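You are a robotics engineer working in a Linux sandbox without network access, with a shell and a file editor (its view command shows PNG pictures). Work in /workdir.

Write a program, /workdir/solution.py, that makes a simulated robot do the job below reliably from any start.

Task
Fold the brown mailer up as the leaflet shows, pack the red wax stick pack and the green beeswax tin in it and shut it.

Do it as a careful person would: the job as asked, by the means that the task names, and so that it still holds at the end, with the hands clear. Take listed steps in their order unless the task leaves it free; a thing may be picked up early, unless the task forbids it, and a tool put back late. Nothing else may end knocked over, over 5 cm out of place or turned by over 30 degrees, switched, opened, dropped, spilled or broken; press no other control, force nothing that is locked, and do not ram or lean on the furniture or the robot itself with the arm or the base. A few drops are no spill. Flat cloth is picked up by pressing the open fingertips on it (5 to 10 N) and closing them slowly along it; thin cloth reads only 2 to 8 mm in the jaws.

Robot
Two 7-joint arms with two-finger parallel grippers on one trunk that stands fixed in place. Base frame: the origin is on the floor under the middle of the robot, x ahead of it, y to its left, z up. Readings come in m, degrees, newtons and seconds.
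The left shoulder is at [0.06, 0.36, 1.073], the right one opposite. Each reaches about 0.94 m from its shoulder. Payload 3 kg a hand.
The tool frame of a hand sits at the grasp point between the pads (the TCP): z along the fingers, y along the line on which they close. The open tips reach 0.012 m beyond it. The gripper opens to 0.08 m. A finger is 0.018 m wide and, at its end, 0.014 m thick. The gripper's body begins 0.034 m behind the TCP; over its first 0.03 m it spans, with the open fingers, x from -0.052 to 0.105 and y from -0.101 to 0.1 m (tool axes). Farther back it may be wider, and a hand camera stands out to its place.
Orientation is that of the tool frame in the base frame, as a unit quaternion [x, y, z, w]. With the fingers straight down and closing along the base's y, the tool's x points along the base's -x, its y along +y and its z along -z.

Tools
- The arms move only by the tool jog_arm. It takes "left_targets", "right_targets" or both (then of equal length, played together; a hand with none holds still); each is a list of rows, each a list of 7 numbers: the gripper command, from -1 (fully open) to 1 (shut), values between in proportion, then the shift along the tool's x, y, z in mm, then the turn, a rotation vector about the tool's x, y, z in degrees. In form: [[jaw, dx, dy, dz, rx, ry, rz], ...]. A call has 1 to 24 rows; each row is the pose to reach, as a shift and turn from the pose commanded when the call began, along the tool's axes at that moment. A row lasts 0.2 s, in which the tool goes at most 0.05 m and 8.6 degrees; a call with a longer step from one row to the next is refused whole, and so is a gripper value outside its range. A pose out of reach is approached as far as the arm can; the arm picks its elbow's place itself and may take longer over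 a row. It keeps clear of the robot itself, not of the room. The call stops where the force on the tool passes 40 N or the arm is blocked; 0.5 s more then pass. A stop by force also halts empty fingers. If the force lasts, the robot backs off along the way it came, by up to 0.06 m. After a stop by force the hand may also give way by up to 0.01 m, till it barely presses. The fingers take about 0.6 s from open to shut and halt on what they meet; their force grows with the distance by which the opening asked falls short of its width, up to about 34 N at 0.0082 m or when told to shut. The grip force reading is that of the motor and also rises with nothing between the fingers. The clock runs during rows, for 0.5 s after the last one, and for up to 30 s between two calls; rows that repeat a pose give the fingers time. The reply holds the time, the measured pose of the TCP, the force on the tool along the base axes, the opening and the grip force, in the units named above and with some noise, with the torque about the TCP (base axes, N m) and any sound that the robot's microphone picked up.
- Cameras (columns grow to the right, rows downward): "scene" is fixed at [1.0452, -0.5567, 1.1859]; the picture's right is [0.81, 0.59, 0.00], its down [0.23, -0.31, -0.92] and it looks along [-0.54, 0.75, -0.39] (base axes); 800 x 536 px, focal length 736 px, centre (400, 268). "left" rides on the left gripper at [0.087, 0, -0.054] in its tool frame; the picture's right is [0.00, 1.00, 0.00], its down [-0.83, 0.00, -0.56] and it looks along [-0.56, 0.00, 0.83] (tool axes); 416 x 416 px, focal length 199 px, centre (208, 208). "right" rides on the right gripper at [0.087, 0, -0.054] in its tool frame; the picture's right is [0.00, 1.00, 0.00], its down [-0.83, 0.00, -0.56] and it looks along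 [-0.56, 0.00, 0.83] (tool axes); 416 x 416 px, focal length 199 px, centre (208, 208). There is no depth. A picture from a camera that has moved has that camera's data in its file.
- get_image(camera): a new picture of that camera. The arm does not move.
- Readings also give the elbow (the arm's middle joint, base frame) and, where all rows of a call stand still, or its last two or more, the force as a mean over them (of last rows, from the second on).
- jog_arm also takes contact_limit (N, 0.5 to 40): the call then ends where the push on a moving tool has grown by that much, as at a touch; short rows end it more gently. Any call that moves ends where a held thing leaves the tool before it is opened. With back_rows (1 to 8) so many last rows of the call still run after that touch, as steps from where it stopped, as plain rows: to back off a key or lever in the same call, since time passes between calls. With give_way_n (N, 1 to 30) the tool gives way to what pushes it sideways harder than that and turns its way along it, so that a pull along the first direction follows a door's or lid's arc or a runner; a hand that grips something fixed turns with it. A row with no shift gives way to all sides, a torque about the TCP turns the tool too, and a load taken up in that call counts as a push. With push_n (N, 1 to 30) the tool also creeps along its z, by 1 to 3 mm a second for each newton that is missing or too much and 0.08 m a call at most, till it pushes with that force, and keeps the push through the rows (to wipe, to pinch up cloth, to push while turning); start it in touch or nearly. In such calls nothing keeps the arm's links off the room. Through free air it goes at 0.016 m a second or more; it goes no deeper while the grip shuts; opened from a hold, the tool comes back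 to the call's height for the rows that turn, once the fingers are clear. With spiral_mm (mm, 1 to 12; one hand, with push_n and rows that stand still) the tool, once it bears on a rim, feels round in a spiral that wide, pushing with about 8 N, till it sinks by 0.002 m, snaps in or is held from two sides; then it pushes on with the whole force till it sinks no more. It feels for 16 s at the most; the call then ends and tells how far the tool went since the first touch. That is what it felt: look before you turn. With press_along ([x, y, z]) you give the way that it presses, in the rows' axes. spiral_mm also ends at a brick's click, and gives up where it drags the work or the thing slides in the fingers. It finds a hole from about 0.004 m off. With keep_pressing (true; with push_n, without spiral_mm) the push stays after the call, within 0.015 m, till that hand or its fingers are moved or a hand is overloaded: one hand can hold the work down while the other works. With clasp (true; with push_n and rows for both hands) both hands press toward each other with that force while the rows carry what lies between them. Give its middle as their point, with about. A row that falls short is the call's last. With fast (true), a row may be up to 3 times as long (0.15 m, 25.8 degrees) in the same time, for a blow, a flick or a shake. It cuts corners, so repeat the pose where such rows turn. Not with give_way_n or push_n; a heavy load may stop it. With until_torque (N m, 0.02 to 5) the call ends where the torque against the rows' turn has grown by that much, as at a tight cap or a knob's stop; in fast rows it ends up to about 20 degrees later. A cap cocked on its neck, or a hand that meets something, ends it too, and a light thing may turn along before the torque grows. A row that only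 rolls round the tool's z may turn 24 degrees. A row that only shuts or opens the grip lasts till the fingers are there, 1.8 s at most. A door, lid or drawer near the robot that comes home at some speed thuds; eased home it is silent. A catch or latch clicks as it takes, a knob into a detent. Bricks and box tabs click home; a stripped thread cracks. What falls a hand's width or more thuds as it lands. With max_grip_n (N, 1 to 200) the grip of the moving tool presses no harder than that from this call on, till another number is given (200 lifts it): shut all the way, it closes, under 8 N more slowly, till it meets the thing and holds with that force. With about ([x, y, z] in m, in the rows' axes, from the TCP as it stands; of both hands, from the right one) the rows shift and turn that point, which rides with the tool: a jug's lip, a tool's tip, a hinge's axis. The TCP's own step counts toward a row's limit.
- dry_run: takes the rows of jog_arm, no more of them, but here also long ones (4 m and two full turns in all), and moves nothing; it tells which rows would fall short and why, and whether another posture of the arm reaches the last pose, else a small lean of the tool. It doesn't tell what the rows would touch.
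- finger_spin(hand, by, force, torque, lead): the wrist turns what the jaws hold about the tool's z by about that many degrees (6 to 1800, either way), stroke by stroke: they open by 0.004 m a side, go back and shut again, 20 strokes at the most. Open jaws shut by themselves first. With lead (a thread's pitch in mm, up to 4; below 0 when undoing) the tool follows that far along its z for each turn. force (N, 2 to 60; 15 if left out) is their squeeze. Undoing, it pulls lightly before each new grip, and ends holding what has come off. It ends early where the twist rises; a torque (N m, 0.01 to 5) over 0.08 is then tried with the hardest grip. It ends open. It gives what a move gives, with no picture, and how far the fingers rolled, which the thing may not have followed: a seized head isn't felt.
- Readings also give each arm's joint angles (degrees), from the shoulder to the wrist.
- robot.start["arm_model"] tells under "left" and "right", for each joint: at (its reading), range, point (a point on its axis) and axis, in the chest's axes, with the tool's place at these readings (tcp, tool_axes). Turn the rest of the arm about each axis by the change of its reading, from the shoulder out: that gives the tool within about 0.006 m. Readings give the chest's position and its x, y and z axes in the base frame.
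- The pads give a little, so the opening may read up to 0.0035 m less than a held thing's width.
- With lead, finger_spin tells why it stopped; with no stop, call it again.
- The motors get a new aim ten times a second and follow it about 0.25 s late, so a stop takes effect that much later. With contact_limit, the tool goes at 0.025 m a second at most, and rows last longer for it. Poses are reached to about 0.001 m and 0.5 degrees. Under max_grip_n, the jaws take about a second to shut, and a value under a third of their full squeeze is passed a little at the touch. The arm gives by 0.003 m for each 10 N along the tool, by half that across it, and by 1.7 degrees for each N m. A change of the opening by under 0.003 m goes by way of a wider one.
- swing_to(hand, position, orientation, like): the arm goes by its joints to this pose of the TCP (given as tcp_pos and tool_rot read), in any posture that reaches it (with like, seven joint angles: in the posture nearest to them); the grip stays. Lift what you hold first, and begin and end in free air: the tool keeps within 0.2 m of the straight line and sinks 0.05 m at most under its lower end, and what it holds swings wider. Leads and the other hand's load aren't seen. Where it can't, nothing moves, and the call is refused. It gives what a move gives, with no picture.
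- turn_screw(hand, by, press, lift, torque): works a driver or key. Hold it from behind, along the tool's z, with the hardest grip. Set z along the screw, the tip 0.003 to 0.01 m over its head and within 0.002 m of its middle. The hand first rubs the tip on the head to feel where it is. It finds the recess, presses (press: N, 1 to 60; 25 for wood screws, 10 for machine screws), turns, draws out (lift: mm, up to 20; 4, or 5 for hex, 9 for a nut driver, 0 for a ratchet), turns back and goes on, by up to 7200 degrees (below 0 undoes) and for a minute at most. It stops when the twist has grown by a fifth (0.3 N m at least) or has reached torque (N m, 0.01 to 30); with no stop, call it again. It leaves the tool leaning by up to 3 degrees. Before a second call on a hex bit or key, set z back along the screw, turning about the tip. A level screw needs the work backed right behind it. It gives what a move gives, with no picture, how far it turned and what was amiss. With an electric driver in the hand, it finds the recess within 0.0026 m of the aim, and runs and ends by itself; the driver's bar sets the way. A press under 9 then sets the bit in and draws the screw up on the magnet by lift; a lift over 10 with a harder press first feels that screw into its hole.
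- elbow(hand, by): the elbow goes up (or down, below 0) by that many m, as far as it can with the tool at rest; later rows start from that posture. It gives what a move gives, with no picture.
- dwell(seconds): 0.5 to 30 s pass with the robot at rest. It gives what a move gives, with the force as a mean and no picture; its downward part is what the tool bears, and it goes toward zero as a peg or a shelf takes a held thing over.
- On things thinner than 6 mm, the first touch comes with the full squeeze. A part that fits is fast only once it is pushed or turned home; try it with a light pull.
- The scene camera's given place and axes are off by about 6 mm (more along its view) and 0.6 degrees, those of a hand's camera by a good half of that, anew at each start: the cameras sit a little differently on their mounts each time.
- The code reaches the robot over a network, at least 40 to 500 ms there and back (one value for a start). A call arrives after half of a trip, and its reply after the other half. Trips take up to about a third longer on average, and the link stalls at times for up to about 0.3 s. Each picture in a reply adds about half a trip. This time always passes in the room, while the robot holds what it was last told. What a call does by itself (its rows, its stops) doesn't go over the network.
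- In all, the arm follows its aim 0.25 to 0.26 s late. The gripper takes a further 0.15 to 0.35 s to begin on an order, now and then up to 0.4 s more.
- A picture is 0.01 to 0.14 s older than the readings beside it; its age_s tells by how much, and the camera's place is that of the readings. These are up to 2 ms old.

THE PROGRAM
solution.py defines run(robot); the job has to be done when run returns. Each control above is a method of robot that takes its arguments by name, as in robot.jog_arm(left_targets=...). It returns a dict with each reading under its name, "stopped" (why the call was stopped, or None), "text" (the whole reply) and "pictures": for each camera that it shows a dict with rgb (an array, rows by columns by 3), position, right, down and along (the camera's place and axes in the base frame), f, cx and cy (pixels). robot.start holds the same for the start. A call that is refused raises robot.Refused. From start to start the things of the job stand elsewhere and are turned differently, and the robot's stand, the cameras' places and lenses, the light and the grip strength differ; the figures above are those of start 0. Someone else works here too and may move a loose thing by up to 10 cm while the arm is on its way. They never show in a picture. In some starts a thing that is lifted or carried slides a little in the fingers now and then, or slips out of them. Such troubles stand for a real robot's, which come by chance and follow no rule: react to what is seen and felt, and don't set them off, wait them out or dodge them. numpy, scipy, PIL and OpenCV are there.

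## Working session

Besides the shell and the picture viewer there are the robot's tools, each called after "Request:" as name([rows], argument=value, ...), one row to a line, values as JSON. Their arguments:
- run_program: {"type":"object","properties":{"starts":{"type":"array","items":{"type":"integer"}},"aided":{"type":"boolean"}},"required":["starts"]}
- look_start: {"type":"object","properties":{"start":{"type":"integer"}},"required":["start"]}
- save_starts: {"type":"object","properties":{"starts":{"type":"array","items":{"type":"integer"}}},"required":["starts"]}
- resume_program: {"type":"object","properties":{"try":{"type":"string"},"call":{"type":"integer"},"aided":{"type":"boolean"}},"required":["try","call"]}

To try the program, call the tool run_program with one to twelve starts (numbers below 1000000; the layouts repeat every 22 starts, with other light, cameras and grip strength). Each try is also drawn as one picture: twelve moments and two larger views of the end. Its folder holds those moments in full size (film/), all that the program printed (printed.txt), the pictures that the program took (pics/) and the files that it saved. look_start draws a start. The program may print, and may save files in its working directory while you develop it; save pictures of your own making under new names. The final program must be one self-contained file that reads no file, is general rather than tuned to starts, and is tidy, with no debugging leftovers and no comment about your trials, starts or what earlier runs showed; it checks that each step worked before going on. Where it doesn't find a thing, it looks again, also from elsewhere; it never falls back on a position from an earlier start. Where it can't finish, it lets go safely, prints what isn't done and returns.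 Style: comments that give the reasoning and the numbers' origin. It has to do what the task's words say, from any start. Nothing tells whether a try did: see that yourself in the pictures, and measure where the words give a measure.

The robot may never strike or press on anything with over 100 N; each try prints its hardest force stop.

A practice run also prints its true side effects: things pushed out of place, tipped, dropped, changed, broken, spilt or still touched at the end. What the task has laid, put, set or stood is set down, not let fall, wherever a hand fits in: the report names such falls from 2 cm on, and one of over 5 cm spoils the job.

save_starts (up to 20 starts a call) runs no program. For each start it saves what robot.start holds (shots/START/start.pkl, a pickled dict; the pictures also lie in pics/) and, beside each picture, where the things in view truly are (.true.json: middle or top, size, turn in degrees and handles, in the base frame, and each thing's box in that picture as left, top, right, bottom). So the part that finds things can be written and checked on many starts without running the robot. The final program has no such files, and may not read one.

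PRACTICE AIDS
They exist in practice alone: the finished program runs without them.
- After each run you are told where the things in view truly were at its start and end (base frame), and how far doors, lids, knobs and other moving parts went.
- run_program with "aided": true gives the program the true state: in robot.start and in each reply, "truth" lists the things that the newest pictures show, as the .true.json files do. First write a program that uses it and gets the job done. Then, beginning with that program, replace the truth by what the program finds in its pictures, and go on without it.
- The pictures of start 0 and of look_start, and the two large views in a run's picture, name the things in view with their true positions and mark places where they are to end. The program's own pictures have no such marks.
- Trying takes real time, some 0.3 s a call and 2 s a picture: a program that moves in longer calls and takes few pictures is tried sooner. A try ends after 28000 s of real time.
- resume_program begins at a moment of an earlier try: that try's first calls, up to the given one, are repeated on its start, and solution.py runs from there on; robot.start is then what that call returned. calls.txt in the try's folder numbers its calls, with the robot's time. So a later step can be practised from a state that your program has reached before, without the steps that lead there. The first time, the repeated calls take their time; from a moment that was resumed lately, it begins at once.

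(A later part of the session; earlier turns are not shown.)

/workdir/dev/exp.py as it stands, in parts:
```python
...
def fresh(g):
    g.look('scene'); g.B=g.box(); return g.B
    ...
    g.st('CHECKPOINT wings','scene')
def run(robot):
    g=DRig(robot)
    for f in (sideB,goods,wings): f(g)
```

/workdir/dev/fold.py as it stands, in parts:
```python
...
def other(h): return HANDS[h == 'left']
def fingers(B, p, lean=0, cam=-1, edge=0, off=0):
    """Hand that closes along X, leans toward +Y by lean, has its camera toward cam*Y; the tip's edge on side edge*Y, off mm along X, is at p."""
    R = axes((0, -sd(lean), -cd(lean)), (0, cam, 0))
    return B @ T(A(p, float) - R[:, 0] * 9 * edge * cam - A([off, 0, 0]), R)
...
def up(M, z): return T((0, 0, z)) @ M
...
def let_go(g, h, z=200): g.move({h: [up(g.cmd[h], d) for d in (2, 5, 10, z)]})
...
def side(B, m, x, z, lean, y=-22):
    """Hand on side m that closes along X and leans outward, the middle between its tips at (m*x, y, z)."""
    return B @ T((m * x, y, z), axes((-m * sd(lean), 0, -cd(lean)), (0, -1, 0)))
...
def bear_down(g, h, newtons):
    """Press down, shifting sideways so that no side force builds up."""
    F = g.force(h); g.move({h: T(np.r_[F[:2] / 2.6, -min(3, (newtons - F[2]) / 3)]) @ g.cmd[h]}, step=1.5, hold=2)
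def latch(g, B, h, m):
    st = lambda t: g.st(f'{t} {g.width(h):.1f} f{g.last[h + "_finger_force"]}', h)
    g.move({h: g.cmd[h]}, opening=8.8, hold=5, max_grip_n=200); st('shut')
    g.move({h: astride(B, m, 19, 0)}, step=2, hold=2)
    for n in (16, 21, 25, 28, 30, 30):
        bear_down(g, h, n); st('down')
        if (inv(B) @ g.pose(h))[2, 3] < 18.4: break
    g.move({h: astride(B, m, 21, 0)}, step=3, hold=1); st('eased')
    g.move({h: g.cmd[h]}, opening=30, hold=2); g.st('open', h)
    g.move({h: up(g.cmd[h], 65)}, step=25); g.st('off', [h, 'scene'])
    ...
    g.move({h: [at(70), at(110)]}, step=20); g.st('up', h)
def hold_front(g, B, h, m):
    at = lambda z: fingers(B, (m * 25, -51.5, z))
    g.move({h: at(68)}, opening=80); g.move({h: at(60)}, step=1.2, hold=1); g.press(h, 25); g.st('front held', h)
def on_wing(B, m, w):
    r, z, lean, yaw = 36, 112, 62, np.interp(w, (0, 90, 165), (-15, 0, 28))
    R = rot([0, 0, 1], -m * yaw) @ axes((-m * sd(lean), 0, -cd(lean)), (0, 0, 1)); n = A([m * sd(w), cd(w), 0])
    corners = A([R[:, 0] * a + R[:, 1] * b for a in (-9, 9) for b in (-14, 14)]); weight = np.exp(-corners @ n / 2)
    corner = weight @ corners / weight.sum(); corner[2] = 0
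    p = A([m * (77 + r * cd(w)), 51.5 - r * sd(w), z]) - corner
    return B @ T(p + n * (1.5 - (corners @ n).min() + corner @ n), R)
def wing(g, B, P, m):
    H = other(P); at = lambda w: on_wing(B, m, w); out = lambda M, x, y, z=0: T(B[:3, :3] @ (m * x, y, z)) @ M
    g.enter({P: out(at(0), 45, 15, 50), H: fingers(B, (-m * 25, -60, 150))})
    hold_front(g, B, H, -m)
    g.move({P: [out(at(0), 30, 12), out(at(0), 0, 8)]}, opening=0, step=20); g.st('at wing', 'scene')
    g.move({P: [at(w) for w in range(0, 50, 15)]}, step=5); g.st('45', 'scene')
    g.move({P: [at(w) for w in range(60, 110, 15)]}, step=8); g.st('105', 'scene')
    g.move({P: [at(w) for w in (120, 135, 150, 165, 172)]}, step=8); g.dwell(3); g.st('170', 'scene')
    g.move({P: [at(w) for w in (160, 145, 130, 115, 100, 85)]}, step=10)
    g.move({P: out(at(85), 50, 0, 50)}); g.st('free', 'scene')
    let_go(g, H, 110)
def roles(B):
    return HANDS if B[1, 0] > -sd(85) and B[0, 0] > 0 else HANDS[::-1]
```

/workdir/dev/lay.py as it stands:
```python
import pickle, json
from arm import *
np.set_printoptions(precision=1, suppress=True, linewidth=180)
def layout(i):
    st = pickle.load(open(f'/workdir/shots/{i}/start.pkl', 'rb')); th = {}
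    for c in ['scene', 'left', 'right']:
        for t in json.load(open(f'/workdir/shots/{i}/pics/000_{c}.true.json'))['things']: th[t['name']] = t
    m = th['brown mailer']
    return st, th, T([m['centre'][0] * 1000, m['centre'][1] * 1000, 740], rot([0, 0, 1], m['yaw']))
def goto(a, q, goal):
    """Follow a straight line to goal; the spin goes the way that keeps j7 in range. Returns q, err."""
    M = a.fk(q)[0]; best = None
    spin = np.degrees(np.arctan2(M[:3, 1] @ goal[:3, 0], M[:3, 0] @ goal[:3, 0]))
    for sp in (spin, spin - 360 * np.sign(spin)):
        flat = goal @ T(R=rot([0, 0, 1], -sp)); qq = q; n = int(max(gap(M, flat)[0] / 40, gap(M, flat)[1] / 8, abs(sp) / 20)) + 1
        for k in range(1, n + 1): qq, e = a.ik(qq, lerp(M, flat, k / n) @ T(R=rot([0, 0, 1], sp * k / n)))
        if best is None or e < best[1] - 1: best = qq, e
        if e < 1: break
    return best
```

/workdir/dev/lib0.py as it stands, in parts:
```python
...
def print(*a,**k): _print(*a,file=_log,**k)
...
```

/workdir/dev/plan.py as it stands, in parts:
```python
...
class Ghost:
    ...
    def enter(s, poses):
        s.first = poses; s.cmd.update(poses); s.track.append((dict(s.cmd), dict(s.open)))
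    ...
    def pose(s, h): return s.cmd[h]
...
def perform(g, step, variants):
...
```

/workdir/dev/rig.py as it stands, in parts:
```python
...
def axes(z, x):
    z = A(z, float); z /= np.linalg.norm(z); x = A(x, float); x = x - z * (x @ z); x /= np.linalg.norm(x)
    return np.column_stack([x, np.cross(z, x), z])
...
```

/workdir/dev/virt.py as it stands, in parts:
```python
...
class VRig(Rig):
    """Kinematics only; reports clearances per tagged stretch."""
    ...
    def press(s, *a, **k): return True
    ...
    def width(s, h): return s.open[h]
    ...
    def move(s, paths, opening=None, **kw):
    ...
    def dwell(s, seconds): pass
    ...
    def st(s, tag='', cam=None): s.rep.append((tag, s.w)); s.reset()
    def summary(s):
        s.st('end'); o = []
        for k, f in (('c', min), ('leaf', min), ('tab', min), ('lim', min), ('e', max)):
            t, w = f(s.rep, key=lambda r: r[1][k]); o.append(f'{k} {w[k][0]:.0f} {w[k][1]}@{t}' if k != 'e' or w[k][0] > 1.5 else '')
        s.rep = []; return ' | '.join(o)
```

Request:
resume_program(try="063_start16", call=256, aided=true)

```text
start 16: the program ran to its end; ended at 591 s after 113 calls; force stops 2, the hardest at 46 N; side effects: kit box front is still touched; kit box right dust is still touched; picture: runs/067_start16/film.png
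truly, at the start (base frame, m): brown mailer middle [0.532, -0.045, 0.741], turned -43.0 degrees; red wax stick pack middle [0.471, 0.191, 0.748], turned 27.0 degrees; brown mailer inside top [0.534, -0.042, 0.743], turned -43.0 degrees; green beeswax tin middle [0.334, 0.148, 0.749], turned -48.0 degrees; brown mailer right front ear middle [0.556, -0.177, 0.741], turned to -0.0 degrees (shut 90.0, open 0.0); brown mailer front wall middle [0.476, -0.105, 0.741], turned to 0.0 degrees (shut 90.0, open 0.0); brown mailer right outer wall middle [0.619, -0.126, 0.741], turned to -0.0 degrees (shut 90.0, open 0.0); brown mailer right wall top middle [0.644, -0.149, 0.741], turned to -0.0 degrees (shut 90.0, open 0.0); brown mailer right inner wall middle [0.668, -0.171, 0.741], turned to -0.0 degrees (shut 90.0, open 0.0); brown mailer left lid wing middle [0.569, 0.142, 0.741], turned to 0.0 degrees (shut 90.0, open 0.0); brown mailer left back ear middle [0.507, 0.087, 0.741], turned to 0.0 degrees (shut 90.0, open 0.0); brown mailer right back ear middle [0.665, -0.059, 0.741], turned to 0.0 degrees (shut 90.0, open 0.0); mailer leaflet middle [0.778, 0.236, 0.887], turned -47.0 degrees; brown mailer left inner wall middle [0.395, 0.081, 0.741], turned to -0.0 degrees (shut 90.0, open 0.0); brown mailer left front ear middle [0.398, -0.032, 0.741], turned to -0.0 degrees (shut 90.0, open 0.0); brown mailer back wall middle [0.587, 0.015, 0.741], turned to -0.0 degrees (shut 90.0, open 0.0)
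truly, at the end (base frame, m): brown mailer middle [0.587, -0.019, 0.741], turned -85.0 degrees; red wax stick pack middle [0.584, 0.015, 0.751], turned -174.0 degrees; brown mailer inside top [0.591, -0.019, 0.743], turned -85.0 degrees; green beeswax tin middle [0.582, -0.043, 0.752], turned -175.0 degrees; brown mailer right lid wing middle [0.625, -0.093, 0.853], turned to 89.1 degrees (shut 90.0, open 0.0); brown mailer front wall middle [0.537, -0.024, 0.772], turned to 91.3 degrees (shut 90.0, open 0.0); brown mailer right wall top middle [0.595, -0.104, 0.803], turned to 89.1 degrees (shut 90.0, open 0.0); brown mailer left front ear middle [0.551, 0.063, 0.77], turned to 89.5 degrees (shut 90.0, open 0.0); brown mailer left wall top middle [0.579, 0.066, 0.803], turned to 90.4 degrees (shut 90.0, open 0.0); brown mailer right inner wall middle [0.595, -0.1, 0.773], turned to 90.2 degrees (shut 90.0, open 0.0); brown mailer right outer wall middle [0.595, -0.107, 0.772], turned to 89.6 degrees (shut 90.0, open 0.0); brown mailer left inner wall middle [0.58, 0.062, 0.773], turned to 89.0 degrees (shut 90.0, open 0.0); brown mailer left outer wall middle [0.579, 0.069, 0.772], turned to 89.6 degrees (shut 90.0, open 0.0); brown mailer lid middle [0.64, -0.014, 0.852], turned to -1.1 degrees (shut 90.0, open 0.0); brown mailer left back ear middle [0.608, 0.069, 0.771], turned to 89.4 degrees (shut 90.0, open 0.0); brown mailer back wall middle [0.639, -0.014, 0.772], turned to 89.8 degrees (shut 90.0, open 0.0)
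truly, parts that move: brown mailer right front ear turns from 90 (shut) to 0 (open) degrees: -0 at the start, -0 to 96.8 on the way, 89.5 at the end; brown mailer front wall turns from 90 (shut) to 0 (open) degrees: 0 at the start, 0 to 91.3 on the way, 91.3 at the end; brown mailer right outer wall turns from 90 (shut) to 0 (open) degrees: -0 at the start, -0.1 to 90.6 on the way, 89.6 at the end; brown mailer right wall top turns from 90 (shut) to 0 (open) degrees: -0 at the start, -0.2 to 91.1 on the way, 89.1 at the end; brown mailer right inner wall turns from 90 (shut) to 0 (open) degrees: -0 at the start, -0 to 128.6 on the way, 90.2 at the end; brown mailer left lid wing turns from 90 (shut) to 0 (open) degrees: 0 at the start, 0 to 0.1 on the way, 0.1 at the end; brown mailer left back ear turns from 90 (shut) to 0 (open) degrees: 0 at the start, 0 to 89.4 on the way, 89.4 at the end; brown mailer right back ear turns from 90 (shut) to 0 (open) degrees: 0 at the start, 0 to 95.9 on the way, 89.5 at the end
failed
```

```bash
cd /workdir; dev/S 70 210
```

```text
== 067_start16 22:29:23
[10] 446s wall held l(-130,-22,63|-3,-5,21) r(62,-86,181|1,-1,-0) rbe=95 rfe=97 box(0,0,1) 0 t0
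lift_side 36 L 50 R 50 c 41 sw [40] ['right', 1, 3]
[20] 463s squeeze 2.8 l(-129,-21,62|-7,-4,24) r(252,-22,0.0|10,0,-0) rbe=95 rfe=97 box(1,0,1) 0 t0
[23] 467s toggled l(-129,-21,62|-8,-3,24) r(233,-22,43|9,-2,7) rbe=95 rfe=97 riw=36 rwt=10 box(1,1,1) 0 t0
[25] 469s 70 l(-129,-21,62|-7,-3,25) r(211,-22,55|1,-1,1) rbe=95 rfe=97 riw=61 rwt=12 box(1,1,1) 0 t0
[27] 472s let go l(-129,-21,62|-7,-3,24) r(255,-23,3.5|-1,1,1) rbe=95 rfe=97 riw=29 box(1,1,1) 0 t0
[29] 475s pass 2 l(-129,-21,62|-7,-1,23) r(196,-22,28|3,1,1) rbe=95 rfe=97 riw=68 row=4 rwt=12 box(1,1,1) 0 t0
[31] 477s half l(-128,-21,62|-5,-2,26) r(146,-22,70|0,1,1) rbe=95 rfe=97 riw=59 row=51 rwt=8 box(1,1,1) 0 t0
[33] 479s 3/4 l(-128,-21,62|-4,-2,23) r(121,-21,71|1,-1,1) rbe=95 rfe=97 riw=63 row=66 rwt=9 box(1,1,1) 0 t0
[35] 482s level l(-128,-21,62|-7,-1,24) r(72,-22,53|2,1,1) rbe=96 rfe=97 rwt=10 box(1,1,1) 0 t0
[38] 487s down l(-179,-21,103|0,0,0) r(69,-21,25|0,0,0) rbe=93 rfe=93 riw=128 row=88 rwt=8 box(-1,4,2) 0 t0
[40] 490s shut 10.7 f11.8 l(-179,-21,103|-1,0,1) r(68,-21,25|1,0,1) riw=124 rwt=53 box(-15,4,2) 0 t0 tab 79.52,4.36
[43] 494s down 10.1 f4.8 l(-179,-22,103|1,0,-0) r(69,-21,21|2,-1,15) riw=120 rwt=58 box(-16,4,2) 0 t0 tab 80.91,3.79
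[45] 495s down 10.0 f4.6 l(-179,-22,103|0,1,-1) r(69,-21,21|1,-2,17) riw=119 rwt=59 box(-16,4,2) 0 t1 tab 81.07,3.70
[47] 497s down 10.1 f4.7 l(-179,-22,103|0,0,0) r(70,-20,19|3,0,17) riw=103 rwt=78 box(-16,4,4) 0 t2 tab 82.28,1.81
  [48] note: heard: click
[49] 499s down 10.0 f5.2 l(-179,-22,103|0,1,0) r(70,-20,18|0,1,21) box(-16,5,5) -1 t3
[51] 501s eased 9.7 f2.9 l(-179,-21,103|0,0,-0) r(69,-21,21|-1,0,0) box(-16,3,3) 0 t1
[53] 503s open l(-179,-21,103|0,0,-0) r(69,-21,21|0,-1,-0) box(-16,3,1) 0 t0
[56] 505s off l(-178,-21,103|1,1,-0) r(70,-22,86|0,0,0) box(-16,3,1) 0 t0
[58] 507s CHECKPOINT formed l(-179,-22,183|-1,0,1) r(70,-22,86|0,0,-0) box(-16,3,1) 0 t0
pick 36 L 50 R 50 c 338 sw [40] ['left', 27.0, 8]
[66] 520s gripped 43.3 l(-232,-101,5.5|0,0,-0) r(295,-109,259|-1,0,0) box(0,0,1) 0 t0
[68] 522s lifted 43.3 l(-232,-100,129|0,1,-1) r(295,-109,259|-1,0,0) box(0,0,1) 0 t0
put 36 L 50 R 50 c 149 sw [40] ['left', -34, -6, 17, 10, 52]
[73] 531s down l(-34,-6.5,17|1,0,-1) r(295,-109,259|0,0,-0) box(0,1,1) 0 t0
[75] 533s released l(-34,-6.5,17|-1,-1,-0) r(295,-109,259|0,1,0) box(0,1,1) 0 t0
[77] 536s up l(-34,-5.9,126|0,1,0) r(295,-109,259|0,-1,1) box(0,1,1) 0 t0
red wax stick pack [-35.05   0.78  11.  ] 178.0 0
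pick 33 L 26lim R 50 c 336 sw [70] ['left', -48.0, 0]
[84] 547s gripped 52.699999999999996 l(-180,-244,5.7|0,1,0) r(295,-110,259|-1,0,-0) box(0,0,1) 0 t0
[86] 549s lifted 52.699999999999996 l(-181,-244,129|0,0,0) r(295,-110,259|0,0,1) box(0,0,1) 0 t0
put 36 L 50 R 50 c 139 sw [40] ['left', 21, -6, 22.5, 0, 61]
[91] 559s down l(21,-6.7,22|-1,-1,-0) r(295,-110,259|0,0,-0) box(0,0,1) 0 t0
[93] 562s released l(21,-6.6,23|0,1,-0) r(295,-110,259|1,0,-1) box(0,0,1) 0 t0
[95] 564s up l(21,-6.0,134|-1,0,-1) r(295,-110,259|0,0,0) box(0,0,1) 0 t0
green beeswax tin [21.27 -7.26 12.  ] 178.0 0
[96] 564s CHECKPOINT goods l(21,-6.0,134|-1,0,-1) r(295,-110,259|0,0,0) box(0,0,1) 0 t0
wing 30 L 50 R 39jump c 22 sw [32, 29] ['right', 1]
[104] 578s front held l(-24,-50,62|-5,-4,23) r(156,82,162|-1,0,-0) box(0,0,1) 0 t0
[106] 580s at wing l(-24,-50,62|-3,-4,23) r(111,74,112|0,1,0) box(0,0,1) 0 t0
[108] 582s 45 l(-24,-50,62|-4,-4,22) r(108,42,112|4,3,-1) lid=7 rlw=24 box(0,0,2) 0 t0
[110] 585s 105 l(-24,-50,62|-3,-4,23) r(74,3.4,113|2,1,-0) lid=6 rlw=107 box(0,0,1) 0 t0
  [111] STOP stopped in row 8 (right hand): limit at 46 N (the readings are from after the stop) (hand on the other arm)
  [112] STOP stopped in row 13 (left hand): limit at 43 N (the readings are from after the stop) (hand on the other arm)
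[113] 591s failed l(-35,-43,63|-1,0,4) r(56,19,113|-2,-1,-1) rlw=89 box(-22,14,1) 7 t0
```

View /workdir/runs/067_start16/film.png

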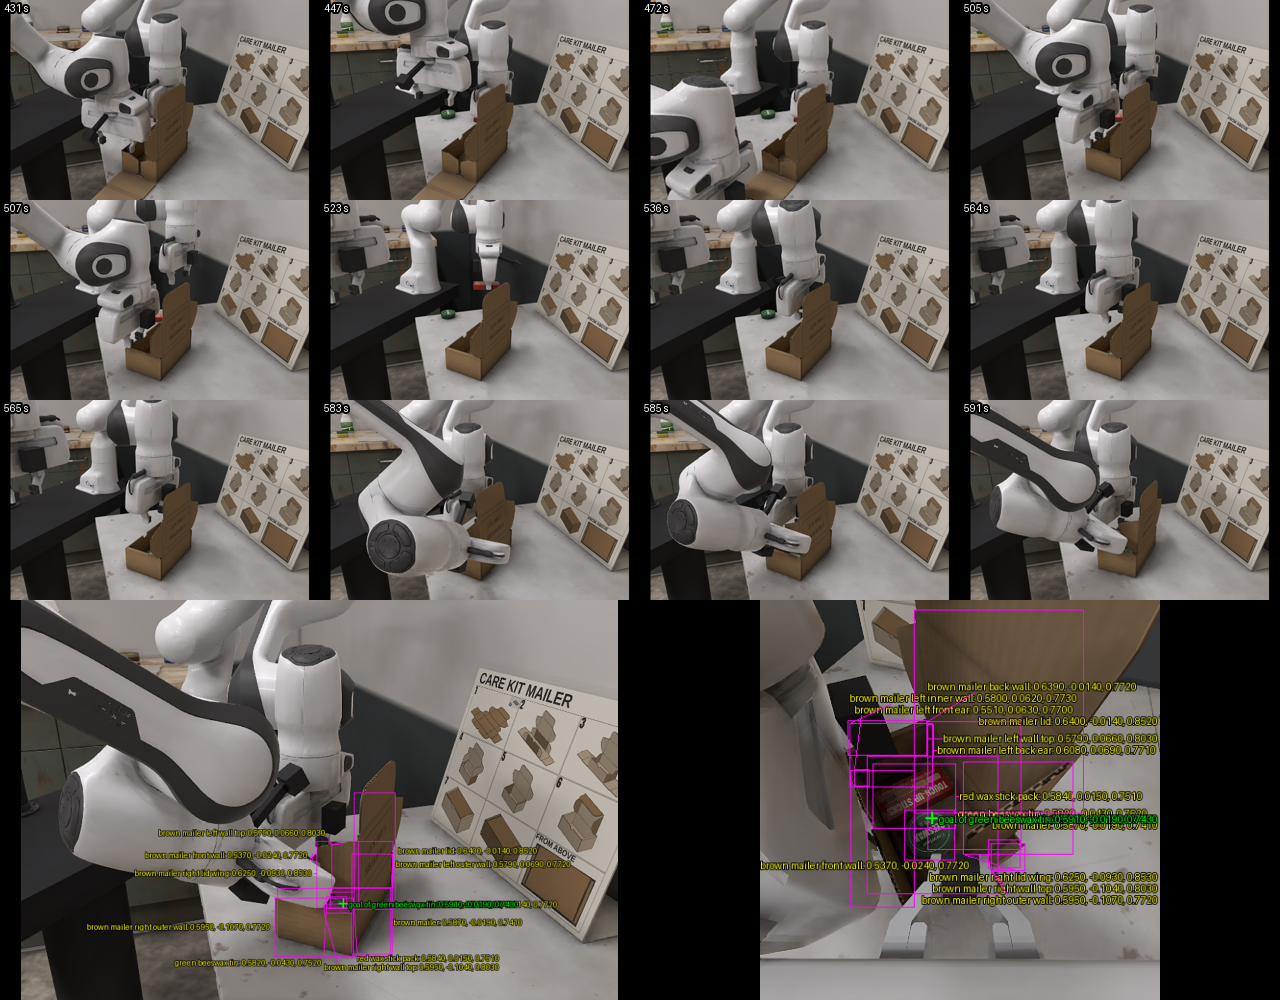

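```bash
cd /workdir
python3 - <<'E'
s=open('dev/fold.py').read()
a=s.index('def hold_front'); b=s.index('def roles')
s=s[:a]+'''def hold_front(g, B, h, m):
    at = lambda z: fingers(B, (m * 42, -51.5, z))
    g.move({h: at(68)}, opening=60); g.move({h: at(60)}, step=1.2, hold=1); g.press(h, 25); g.st('front held', h)
def from_side(B, m, x, y, z, lean=62):
    """Hand on side m that closes along Y, camera up."""
    return B @ T((m * x, y, z), axes((-m * sd(lean), 0, -cd(lean)), (0, 0, 1)))
def wing(g, B, P, m):
    H = other(P); at = lambda x, y, z=108: from_side(B, m, x, y, z)
    push = lambda w, r: at(77 + r * cd(w) + 1.5 * sd(w) + 4.2, 51.5 - r * sd(w) + 1.5 * cd(w) + 34)
    g.enter({P: at(175, 90, 150), H: fingers(B, (-m * 42, -60, 130))})
    hold_front(g, B, H, -m)
    g.move({P: [at(150, 97, 120), at(116, 95)]}, opening=40, step=20); g.st('at wing', 'scene')
    g.move({P: [push(w, 35) for w in (0, 15, 30, 45)]}, step=5); g.st('45', 'scene')
    g.move({P: [push(60, 38), push(75, 41), push(90, 43), at(66, 43), at(48, 47)]}, step=7); g.st('140', 'scene')
    g.move({P: at(48, 48)}, opening=8, hold=3); g.dwell(4); g.st(f'pinched {g.width(P)} {g.real and g.last[P + "_finger_force"]}', 'scene')
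    g.move({P: g.cmd[P]}, opening=40)
    g.move({P: [at(66, 44), at(95, 44), at(130, 30, 130)]}, step=12); g.st('free', 'scene')
    let_go(g, H, 70)
def on_tuck(lid, tuck, r):
    a = lid + tuck
    return 51.5 - 99.7 * sd(lid) - r * sd(a) + 1.5 * cd(a), 62.3 + 99.7 * cd(lid) + r * cd(a) + 1.5 * sd(a)
def shut(g, B, P, m):
    H = other(P); x = m * 15; hold = lambda z: from_side(B, -m, 86.5 - 9 * cd(68), -10, z + 9 * sd(68), 68)
    rim = lambda a, dz=0: fingers(B, (x, *(A(on_tuck(0, a, 54)) + (0, dz))))
    face = lambda lid, tuck, lean, r=28: fingers(B, (x, *on_tuck(lid, tuck, r)), -lean, -1, 1)
    g.enter({P: rim(0, 40), H: hold(110)})
    g.move({H: hold(71), P: rim(0, 7)}, opening={H: 46, P: 30}, step=20); g.move({H: hold(63)}, step=1.2, hold=1); g.press(H, 22); g.st('held', 'scene')
    g.move({P: rim(0, -1)}, step=1.2, hold=1); g.st('on rim', 'scene')
    g.move({P: [rim(a, -1) for a in (10, 20, 30)]}, step=3); g.st('30', 'scene')
    g.move({P: [rim(a) for a in (45, 60, 75, 90)] + [face(0, 105, 0, 44)]}, step=7, hold=2); g.st('105', 'scene')
    g.move({P: [face(0, a, 0, 44) for a in (90, 75, 60, 45)] + [face(0, 35, 0, 44)]}, step=10); g.st('free', 'scene')
    g.move({P: [up(face(0, 60, 0), 25), face(0, 60, 0)]}, step=8); g.st('touch', 'scene')
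    for lid, tuck, lean in ((3, 75, 0), (10, 88, 0), (22, 100, 5), (38, 110, 12), (50, 116, 18), (60, 117, 22), (66, 113, 22), (71, 108, 22)):
        g.move({P: face(lid, tuck, lean)}, step=6); g.st(f'{lid},{tuck}', 'scene')
    g.move({P: [T(-12 * B[:3, 1]) @ g.cmd[P], fingers(B, (x, -62, 120), -10), fingers(B, (x, -30, 115))]}, step=8); g.st('free', 'scene')
    g.move({P: fingers(B, (x, -38, 70))}, step=8); g.st('70', 'scene'); g.move({P: fingers(B, (x, -38, 63))}, step=1.5, hold=1); g.press(P, 12); g.dwell(4); g.st('pressed', 'scene')
    let_go(g, P, 100); g.move({H: [up(g.cmd[H], 8), from_side(B, -m, 140, -10, 130, 68)]}); g.dwell(5); g.st('shut', 'scene')
'''+s[b:]
open('dev/fold.py','w').write(s)
s=open('dev/exp.py').read()
s=s.replace("def run(robot)","def lid(g):\n    B=fresh(g); perform(g,shut,[(B,'right',1)])\ndef run(robot)").replace("for f in (sideB,goods,wings)","for f in (wings,lid)")
open('dev/exp.py','w').write(s)
E
cat > dev/t4.py <<'E'
from virt import *
from fold import *
g=VRig(16); B=T((581,-39,740),rot([0,0,1],-90)); g.force=lambda h:np.full(3,5.)
def P(*a):
    r=perform(g,*a); print(g.why,'||',g.summary()); return r
P(wing,[(B,'right',1)]); P(wing,[(B,'left',-1)]); P(shut,[(B,'right',1)])
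E
cd dev; python3 t4.py; grep -n "" ../runs/067_start16/calls.txt | sed -n '348,356p' | cut -c1-150
```

```text
348:348 561.5 s jog_arm
349:349 561.8 s get_image
350:350 563.8 s jog_arm
351:351 564.0 s get_image
352:352 564.2 s get_image
353:353 564.5 s get_image
354:354 566.4 s jog_arm
355:355 570.1 s swing_to
356:356 571.3 s jog_armTraceback (most recent call last):
  File "/workdir/dev/t4.py", line 6, in <module>
    P(wing,[(B,'right',1)]); P(wing,[(B,'left',-1)]); P(shut,[(B,'right',1)])
    ~^^^^^^^^^^^^^^^^^^^^^^
  File "/workdir/dev/t4.py", line 5, in P
    r=perform(g,*a); print(g.why,'||',g.summary()); return r
  File "/workdir/dev/plan.py", line 63, in perform
    step(g, *args)
    ~~~~^^^^^^^^^^
  File "/workdir/dev/fold.py", line 202, in wing
    g.move({P: at(48, 48)}, opening=8, hold=3); g.dwell(4); g.st(f'pinched {g.width(P)} {g.real and g.last[P + "_finger_force"]}', 'scene')
                                                                                                    ~~~~~~^^^^^^^^^^^^^^^^^^^^^
KeyError: 'right_finger_force'
```

```bash
cd /workdir/dev; sed -i 's/ {g.real and g.last\[P + "_finger_force"\]}//' fold.py; python3 t4.py
```

```text
wing 35 L 50 R 50 c 79 sw [40, 31] ['right', 1] || c 27 body/body@140 | leaf 201 lbody@swingl | tab 90 rbox@45 | lim 34 l4@swingr | 
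wing -18 L -23room R 50 c 79 sw [31, 40] ['left', -1] || c 27 body/body@140 | leaf -8 lwrist@at wing | tab 90 lbox@45 | lim 47 l2@pinched 8 | 
shut 36 L 44room R 33lim c 70 sw [32, 40] ['right', 1] || c 19 cam/body@70 | leaf 54 lwrist@swingr | tab 44 lbox@held | lim 17 r7@free | 
```

```bash
cd /workdir/dev; python3 - <<'E'
s=open('fold.py').read()
s=s.replace("def hold_front","""def shift(g, B, B2, h, m):
    at = lambda F, z: side(F, m, 85, z, 0, -15)
    g.enter({h: at(B, 110)})
    g.move({h: at(B, 38)}, opening=36, step=25); g.move({h: g.cmd[h]}, opening=0, max_grip_n=20)
    g.move({h: [at(B, 39), at(B2, 39), at(B2, 38)]}, step=8, turn=3, hold=1)
    g.move({h: g.cmd[h]}, opening=36, max_grip_n=200); g.move({h: at(B2, 110)}, step=25); g.st('shifted', 'scene')
def hold_front""")
open('fold.py','w').write(s)
s=open('exp.py').read()
s=s.replace("def run(robot)","def again(g):\n    B=fresh(g); perform(g,shift,[(B,T((525,-70,740),rot([0,0,1],-90)),'left',-1)])\ndef run(robot)").replace("for f in (wings,lid)","for f in (again,wings,lid)")
open('exp.py','w').write(s)
E
sed -i 's/581,-39/525,-70/' t4.py; python3 t4.py
```

```text
wing 34 L 50 R 50 c 79 sw [40, 30] ['right', 1] || c 27 body/body@140 | leaf 209 lbody@swingl | tab 90 rbox@45 | lim 34 l4@swingr | 
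wing 35 L 35room R 50 c 79 sw [31, 40] ['left', -1] || c 27 body/body@140 | leaf 50 lwrist@at wing | tab 90 lbox@45 | lim 36 r4@swingr | 
shut 34 L 50 R 31lim c 70 sw [34, 70] ['right', 1] || c 19 cam/body@70 | leaf 112 lwrist@swingr | tab 44 lbox@held | lim 16 r7@free | 
```

Request:
resume_program(try="067_start16", call=352, aided=true)

```text
start 16: the program ran to its end; ended at 568 s after 1 calls; force stops 0; side effects: none; picture: runs/068_start16/film.png
truly, at the start (base frame, m): brown mailer middle [0.532, -0.045, 0.741], turned -43.0 degrees; red wax stick pack middle [0.471, 0.191, 0.748], turned 27.0 degrees; brown mailer inside top [0.534, -0.042, 0.743], turned -43.0 degrees; green beeswax tin middle [0.334, 0.148, 0.749], turned -48.0 degrees; brown mailer right front ear middle [0.556, -0.177, 0.741], turned to -0.0 degrees (shut 90.0, open 0.0); brown mailer front wall middle [0.476, -0.105, 0.741], turned to 0.0 degrees (shut 90.0, open 0.0); brown mailer right outer wall middle [0.619, -0.126, 0.741], turned to -0.0 degrees (shut 90.0, open 0.0); brown mailer right wall top middle [0.644, -0.149, 0.741], turned to -0.0 degrees (shut 90.0, open 0.0); brown mailer right inner wall middle [0.668, -0.171, 0.741], turned to -0.0 degrees (shut 90.0, open 0.0); brown mailer left lid wing middle [0.569, 0.142, 0.741], turned to 0.0 degrees (shut 90.0, open 0.0); brown mailer left back ear middle [0.507, 0.087, 0.741], turned to 0.0 degrees (shut 90.0, open 0.0); brown mailer right back ear middle [0.665, -0.059, 0.741], turned to 0.0 degrees (shut 90.0, open 0.0); mailer leaflet middle [0.778, 0.236, 0.887], turned -47.0 degrees; brown mailer left inner wall middle [0.395, 0.081, 0.741], turned to -0.0 degrees (shut 90.0, open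 0.0); brown mailer left front ear middle [0.398, -0.032, 0.741], turned to -0.0 degrees (shut 90.0, open 0.0); brown mailer back wall middle [0.587, 0.015, 0.741], turned to -0.0 degrees (shut 90.0, open 0.0)
truly, at the end (base frame, m): brown mailer middle [0.474, -0.233, 0.079], turned -10.0 degrees; red wax stick pack middle [0.574, -0.006, 0.748], turned 178.0 degrees; brown mailer inside top [0.474, -0.237, 0.082], turned -10.0 degrees; green beeswax tin middle [0.564, -0.062, 0.749], turned 177.0 degrees; mailer leaflet middle [0.795, 0.251, 0.887], turned -45.0 degrees; thin shelf board middle [0.952, -0.181, 0.789], turned 45.0 degrees
truly, parts that move: brown mailer right front ear turns from 90 (shut) to 0 (open) degrees: -0 at the start, -0 to 96.8 on the way, 89.6 at the end; brown mailer front wall turns from 90 (shut) to 0 (open) degrees: 0 at the start, 0 to 90.3 on the way, 90.2 at the end; brown mailer right outer wall turns from 90 (shut) to 0 (open) degrees: -0 at the start, -0.1 to 90.5 on the way, 87 at the end; brown mailer right wall top turns from 90 (shut) to 0 (open) degrees: -0 at the start, -0.2 to 65.7 on the way, 43.6 at the end; brown mailer right inner wall turns from 90 (shut) to 0 (open) degrees: -0 at the start, -0 to 128.4 on the way, 102.3 at the end; brown mailer left lid wing turns from 90 (shut) to 0 (open) degrees: 0 at the start, 0 to 0.1 on the way, 0.1 at the end; brown mailer left back ear turns from 90 (shut) to 0 (open) degrees: 0 at the start, 0 to 0 on the way, 0 at the end; brown mailer right back ear turns from 90 (shut) to 0 (open) degrees: 0 at the start, 0 to 95.6 on the way, 89.3 at the end
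out of reach
```

```bash
cd /workdir; dev/S 70 210
```

```text
== 068_start16 22:52:48
shift -999 none ['left', -1]
```

```bash
cd /workdir/dev; python3 - <<'E'
s=open('fold.py').read()
s=s.replace("""        if (inv(B) @ g.pose(h))[2, 3] < 18.4: break
""","""        if (inv(B) @ g.pose(h))[2, 3] < 18.4: break
    bear_down(g, h, 29); bear_down(g, h, 29); st('home')
""")
open('fold.py','w').write(s)
s=open('exp.py').read()
s=s.replace("for f in (again,wings,lid)","for f in (sideB,goods,again,wings,lid)")
open('exp.py','w').write(s)
E
```

```text
(no output)
```

Request:
resume_program(try="063_start16", call=256, aided=true)

```text
start 16: the program ran to its end; ended at 665 s after 155 calls; force stops 0; side effects: none; picture: runs/069_start16/film.png
truly, at the start (base frame, m): brown mailer middle [0.532, -0.045, 0.741], turned -43.0 degrees; red wax stick pack middle [0.471, 0.191, 0.748], turned 27.0 degrees; brown mailer inside top [0.534, -0.042, 0.743], turned -43.0 degrees; green beeswax tin middle [0.334, 0.148, 0.749], turned -48.0 degrees; brown mailer right front ear middle [0.556, -0.177, 0.741], turned to -0.0 degrees (shut 90.0, open 0.0); brown mailer front wall middle [0.476, -0.105, 0.741], turned to 0.0 degrees (shut 90.0, open 0.0); brown mailer right outer wall middle [0.619, -0.126, 0.741], turned to -0.0 degrees (shut 90.0, open 0.0); brown mailer right wall top middle [0.644, -0.149, 0.741], turned to -0.0 degrees (shut 90.0, open 0.0); brown mailer right inner wall middle [0.668, -0.171, 0.741], turned to -0.0 degrees (shut 90.0, open 0.0); brown mailer left lid wing middle [0.569, 0.142, 0.741], turned to 0.0 degrees (shut 90.0, open 0.0); brown mailer left back ear middle [0.507, 0.087, 0.741], turned to 0.0 degrees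 (shut 90.0, open 0.0); brown mailer right back ear middle [0.665, -0.059, 0.741], turned to 0.0 degrees (shut 90.0, open 0.0); mailer leaflet middle [0.778, 0.236, 0.887], turned -47.0 degrees; brown mailer left inner wall middle [0.395, 0.081, 0.741], turned to -0.0 degrees (shut 90.0, open 0.0); brown mailer left front ear middle [0.398, -0.032, 0.741], turned to -0.0 degrees (shut 90.0, open 0.0); brown mailer back wall middle [0.587, 0.015, 0.741], turned to -0.0 degrees (shut 90.0, open 0.0)
truly, at the end (base frame, m): brown mailer middle [0.387, 0.011, 0.741], turned -156.0 degrees; red wax stick pack middle [0.419, 0.026, 0.751], turned 115.0 degrees; brown mailer inside top [0.389, 0.008, 0.743], turned -156.0 degrees; green beeswax tin middle [0.365, 0.01, 0.752], turned 115.0 degrees; brown mailer left lid wing middle [0.498, 0.007, 0.852], turned to 0.1 degrees (shut 90.0, open 0.0); brown mailer lid middle [0.407, -0.034, 0.852], turned to -0.4 degrees (shut 90.0, open 0.0); brown mailer left wall top middle [0.465, 0.046, 0.803], turned to 87.7 degrees (shut 90.0, open 0.0); brown mailer back wall middle [0.408, -0.035, 0.772], turned to 91.0 degrees (shut 90.0, open 0.0); brown mailer left outer wall middle [0.468, 0.048, 0.772], turned to 89.6 degrees (shut 90.0, open 0.0); brown mailer left back ear middle [0.476, 0.02, 0.77], turned to 89.5 degrees (shut 90.0, open 0.0); brown mailer left inner wall middle [0.461, 0.045, 0.773], turned to 91.6 degrees (shut 90.0, open 0.0); brown mailer right lid wing middle [0.332, -0.044, 0.852], turned to 100.4 degrees (shut 90.0, open 0.0); brown mailer right wall top middle [0.309, -0.024, 0.803], turned to 88.5 degrees (shut 90.0, open 0.0); brown mailer right inner wall middle [0.313, -0.022, 0.773], turned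 to 90.8 degrees (shut 90.0, open 0.0); brown mailer right outer wall middle [0.306, -0.025, 0.772], turned to 89.6 degrees (shut 90.0, open 0.0); brown mailer front wall middle [0.366, 0.058, 0.772], turned to 90.6 degrees (shut 90.0, open 0.0)
truly, parts that move: brown mailer right front ear turns from 90 (shut) to 0 (open) degrees: -0 at the start, -0 to 96.8 on the way, 89.5 at the end; brown mailer front wall turns from 90 (shut) to 0 (open) degrees: 0 at the start, 0 to 90.6 on the way, 90.6 at the end; brown mailer right outer wall turns from 90 (shut) to 0 (open) degrees: -0 at the start, -0.1 to 90.5 on the way, 89.6 at the end; brown mailer right wall top turns from 90 (shut) to 0 (open) degrees: -0 at the start, -0.2 to 91.2 on the way, 88.5 at the end; brown mailer right inner wall turns from 90 (shut) to 0 (open) degrees: -0 at the start, -0 to 128.6 on the way, 90.8 at the end; brown mailer left lid wing turns from 90 (shut) to 0 (open) degrees: 0 at the start, -6.1 to 2.1 on the way, 0.1 at the end; brown mailer left back ear turns from 90 (shut) to 0 (open) degrees: 0 at the start, 0 to 89.5 on the way, 89.5 at the end; brown mailer right back ear turns from 90 (shut) to 0 (open) degrees: 0 at the start, 0 to 95.5 on the way, 89.5 at the end
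left lid wing 0.1
```

```bash
cd /workdir; dev/S 170 170 | sed -n '1p;12,200p'
```

```text
== 069_start16 23:01:48
[39] 487s down l(-179,-24,103|-1,0,-0) r(69,-21,25|0,0,1) rbe=94 rfe=93 riw=129 row=88 rwt=8 box(0,3,2) 0 t0
[41] 491s shut 10.5 f10.1 l(-179,-24,103|0,0,0) r(69,-21,25|0,1,-0) riw=123 rwt=53 box(-15,3,2) 0 t0 tab 79.48,4.31
  [43] STOP stopped in row 4 (right hand): the held thing left the tool
[45] 497s down 8.6 f41.1 l(-179,-24,103|-2,-1,-1) r(71,-21,21|2,-1,13) riw=115 rwt=58 box(-15,3,2) 0 t0 tab 75.20,4.31
[47] 499s down 9.1 f5.6 l(-179,-24,103|0,0,0) r(71,-21,20|0,1,15) riw=111 rwt=70 box(-14,4,2) 0 t0 tab 82.32,2.68
  [48] note: heard: click
[49] 501s down 9.6 f6.4 l(-179,-24,103|0,1,0) r(71,-21,19|2,-1,21) riw=99 rwt=81 box(-14,4,2) 0 t1 tab 82.31,1.43
[51] 503s down 9.7 f7.3 l(-179,-24,103|0,0,-0) r(71,-21,18|0,-1,25) box(-14,4,3) 0 t1
[54] 506s home 9.7 f7.3 l(-179,-24,103|0,-1,0) r(71,-21,18|1,-3,27) box(-14,4,3) 0 t1
[56] 508s eased 9.6 f6.4 l(-179,-24,103|0,-1,-0) r(69,-22,20|-1,1,-0) box(-16,1,3) 0 t1
[58] 510s open l(-179,-24,103|0,0,-0) r(69,-22,20|0,0,-0) box(-16,1,1) 0 t0
[61] 511s off l(-179,-24,103|1,0,-0) r(69,-21,84|0,0,0) box(-16,1,1) 0 t0
[63] 513s CHECKPOINT formed l(-178,-22,183|-1,1,-1) r(69,-21,84|-1,0,-0) box(-16,1,1) 0 t0
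pick 36 L 50 R 50 c 337 sw [40] ['left', 27.0, 8]
[71] 526s gripped 43.3 l(-232,-97,5.9|1,0,-0) r(293,-108,258|0,1,-1) box(0,0,1) 0 t0
[73] 529s lifted 43.3 l(-231,-99,130|-1,-1,-1) r(293,-108,258|-1,1,-1) box(0,0,1) 0 t0
put 36 L 50 R 50 c 147 sw [40] ['left', -34, -6, 17, 10, 52]
[78] 538s down l(-34,-5.7,17|-1,0,0) r(293,-108,259|-1,0,0) box(0,2,1) -1 t0
[80] 540s released l(-34,-5.7,17|0,1,0) r(293,-108,259|0,0,0) box(-1,2,1) -1 t0
[82] 542s up l(-35,-5.8,126|0,0,-1) r(293,-108,259|0,0,0) box(-1,2,1) -1 t0
red wax stick pack [-35.15   3.78  11.  ] 178.0 0
pick 33 L 26lim R 50 c 334 sw [70] ['left', -48.0, 0]
[89] 554s gripped 52.6 l(-175,-246,6.4|1,0,-1) r(296,-105,259|0,0,-0) box(0,0,1) -0 t0
[91] 556s lifted 52.6 l(-175,-247,132|0,0,-1) r(296,-105,259|-1,0,0) box(0,0,1) -0 t0
put 36 L 50 R 50 c 138 sw [40] ['left', 21, -6, 22.5, 0, 61]
[96] 566s down l(21,-6.8,23|0,0,-1) r(296,-105,259|0,1,0) box(0,0,1) -0 t0
[98] 568s released l(21,-6.7,23|0,0,0) r(296,-105,259|0,0,-1) box(0,0,1) -0 t0
[100] 570s up l(21,-4.8,133|0,0,0) r(296,-105,259|0,0,-1) box(0,0,1) -0 t0
green beeswax tin [21.39 -6.89 12.  ] 177.0 0
[101] 570s CHECKPOINT goods l(21,-4.8,133|0,0,0) r(296,-105,259|0,0,-1) box(0,0,1) -0 t0
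shift 37 L 50 R 50 c 190 sw [33] ['left', -1]
[109] 583s shifted l(-51,-63,110|-1,1,-1) r(296,-105,259|0,0,-0) lwt=88 box(33,-43,1) 3 t0
wing 35 L 50 R 50 c 79 sw [31, 30] ['right', 1]
[117] 597s front held l(-41,-51,63|-3,-3,21) r(175,90,150|0,0,0) box(0,0,1) -0 t0
[119] 598s at wing l(-41,-51,63|-2,-4,21) r(115,94,109|0,0,0) box(0,0,1) -0 t0
[121] 601s 45 l(-41,-51,63|-2,-5,21) r(108,62,108|3,2,-1) lid=6 rlw=32 box(0,0,2) -0 t0
[123] 604s 140 l(-41,-51,63|-2,-3,21) r(49,47,108|-1,-1,-0) lid=-3 rlw=145 box(0,0,1) -0 t0
[126] 611s pinched 7.7 l(-41,-51,63|-3,-2,20) r(49,48,109|0,2,2) lid=2 rlw=172 box(1,0,1) -0 t0
[129] 615s free l(-41,-51,63|-2,-2,20) r(130,29,130|0,-1,0) rlw=101 box(1,1,1) -0 t0
wing 36 L 50 R 50 c 79 sw [31, 40] ['left', -1]
[142] 645s front held l(-175,90,150|0,-1,0) r(42,-51,30|1,0,0) lwt=88 lid=2 rlw=100 box(-107,-88,1) -47 t0
[144] 646s at wing l(-117,95,108|0,1,0) r(42,-51,30|0,0,-0) lwt=88 rlw=100 box(-106,-90,1) -49 t0
[146] 649s 45 l(-108,62,108|-1,0,1) r(42,-51,30|0,0,-0) llw=2 lwt=88 rlw=100 box(-96,-113,1) -50 t0
[148] 652s 140 l(-48,47,109|-1,0,1) r(42,-51,30|0,0,-0) llw=-6 lwt=88 lid=-2 rlw=100 rwt=88 box(-81,-139,1) -65 t0
[151] 659s pinched 7.3 l(-49,48,108|0,0,0) r(42,-51,30|0,-1,-0) llw=-5 lwt=88 lid=-2 rlw=100 rwt=88 box(-82,-139,1) -66 t0
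[154] 663s free l(-130,30,130|0,0,0) r(42,-51,30|0,1,0) lwt=88 rlw=100 rwt=88 box(-82,-139,1) -66 t0
```

```bash
cd /workdir; sed -n '385,400p' runs/069_start16/calls.txt | tr '\n' ';'; ls runs/069_start16/film; python3 - <<'E'
import cv2
im=cv2.imread('/workdir/runs/069_start16/film.png'); cv2.imwrite('/workdir/pics/v.png',im[200:600])
E
```

```text
385 615.0 s get_image;386 616.7 s jog_arm;387 616.9 s get_image;388 621.3 s swing_to;389 624.7 s swing_to;390 626.2 s jog_arm;391 628.5 s jog_arm;392 631.2 s jog_arm;393 633.9 s jog_arm;394 636.5 s jog_arm;395 639.2 s jog_arm;396 641.9 s jog_arm;397 644.6 s jog_arm;398 644.8 s get_image;399 646.3 s jog_arm;400 646.5 s get_image;00_431s.png
01_447s.png
02_512s.png
03_516s.png
04_543s.png
05_571s.png
06_583s.png
07_604s.png
08_615s.png
09_647s.png
10_659s.png
11_665s.png
```

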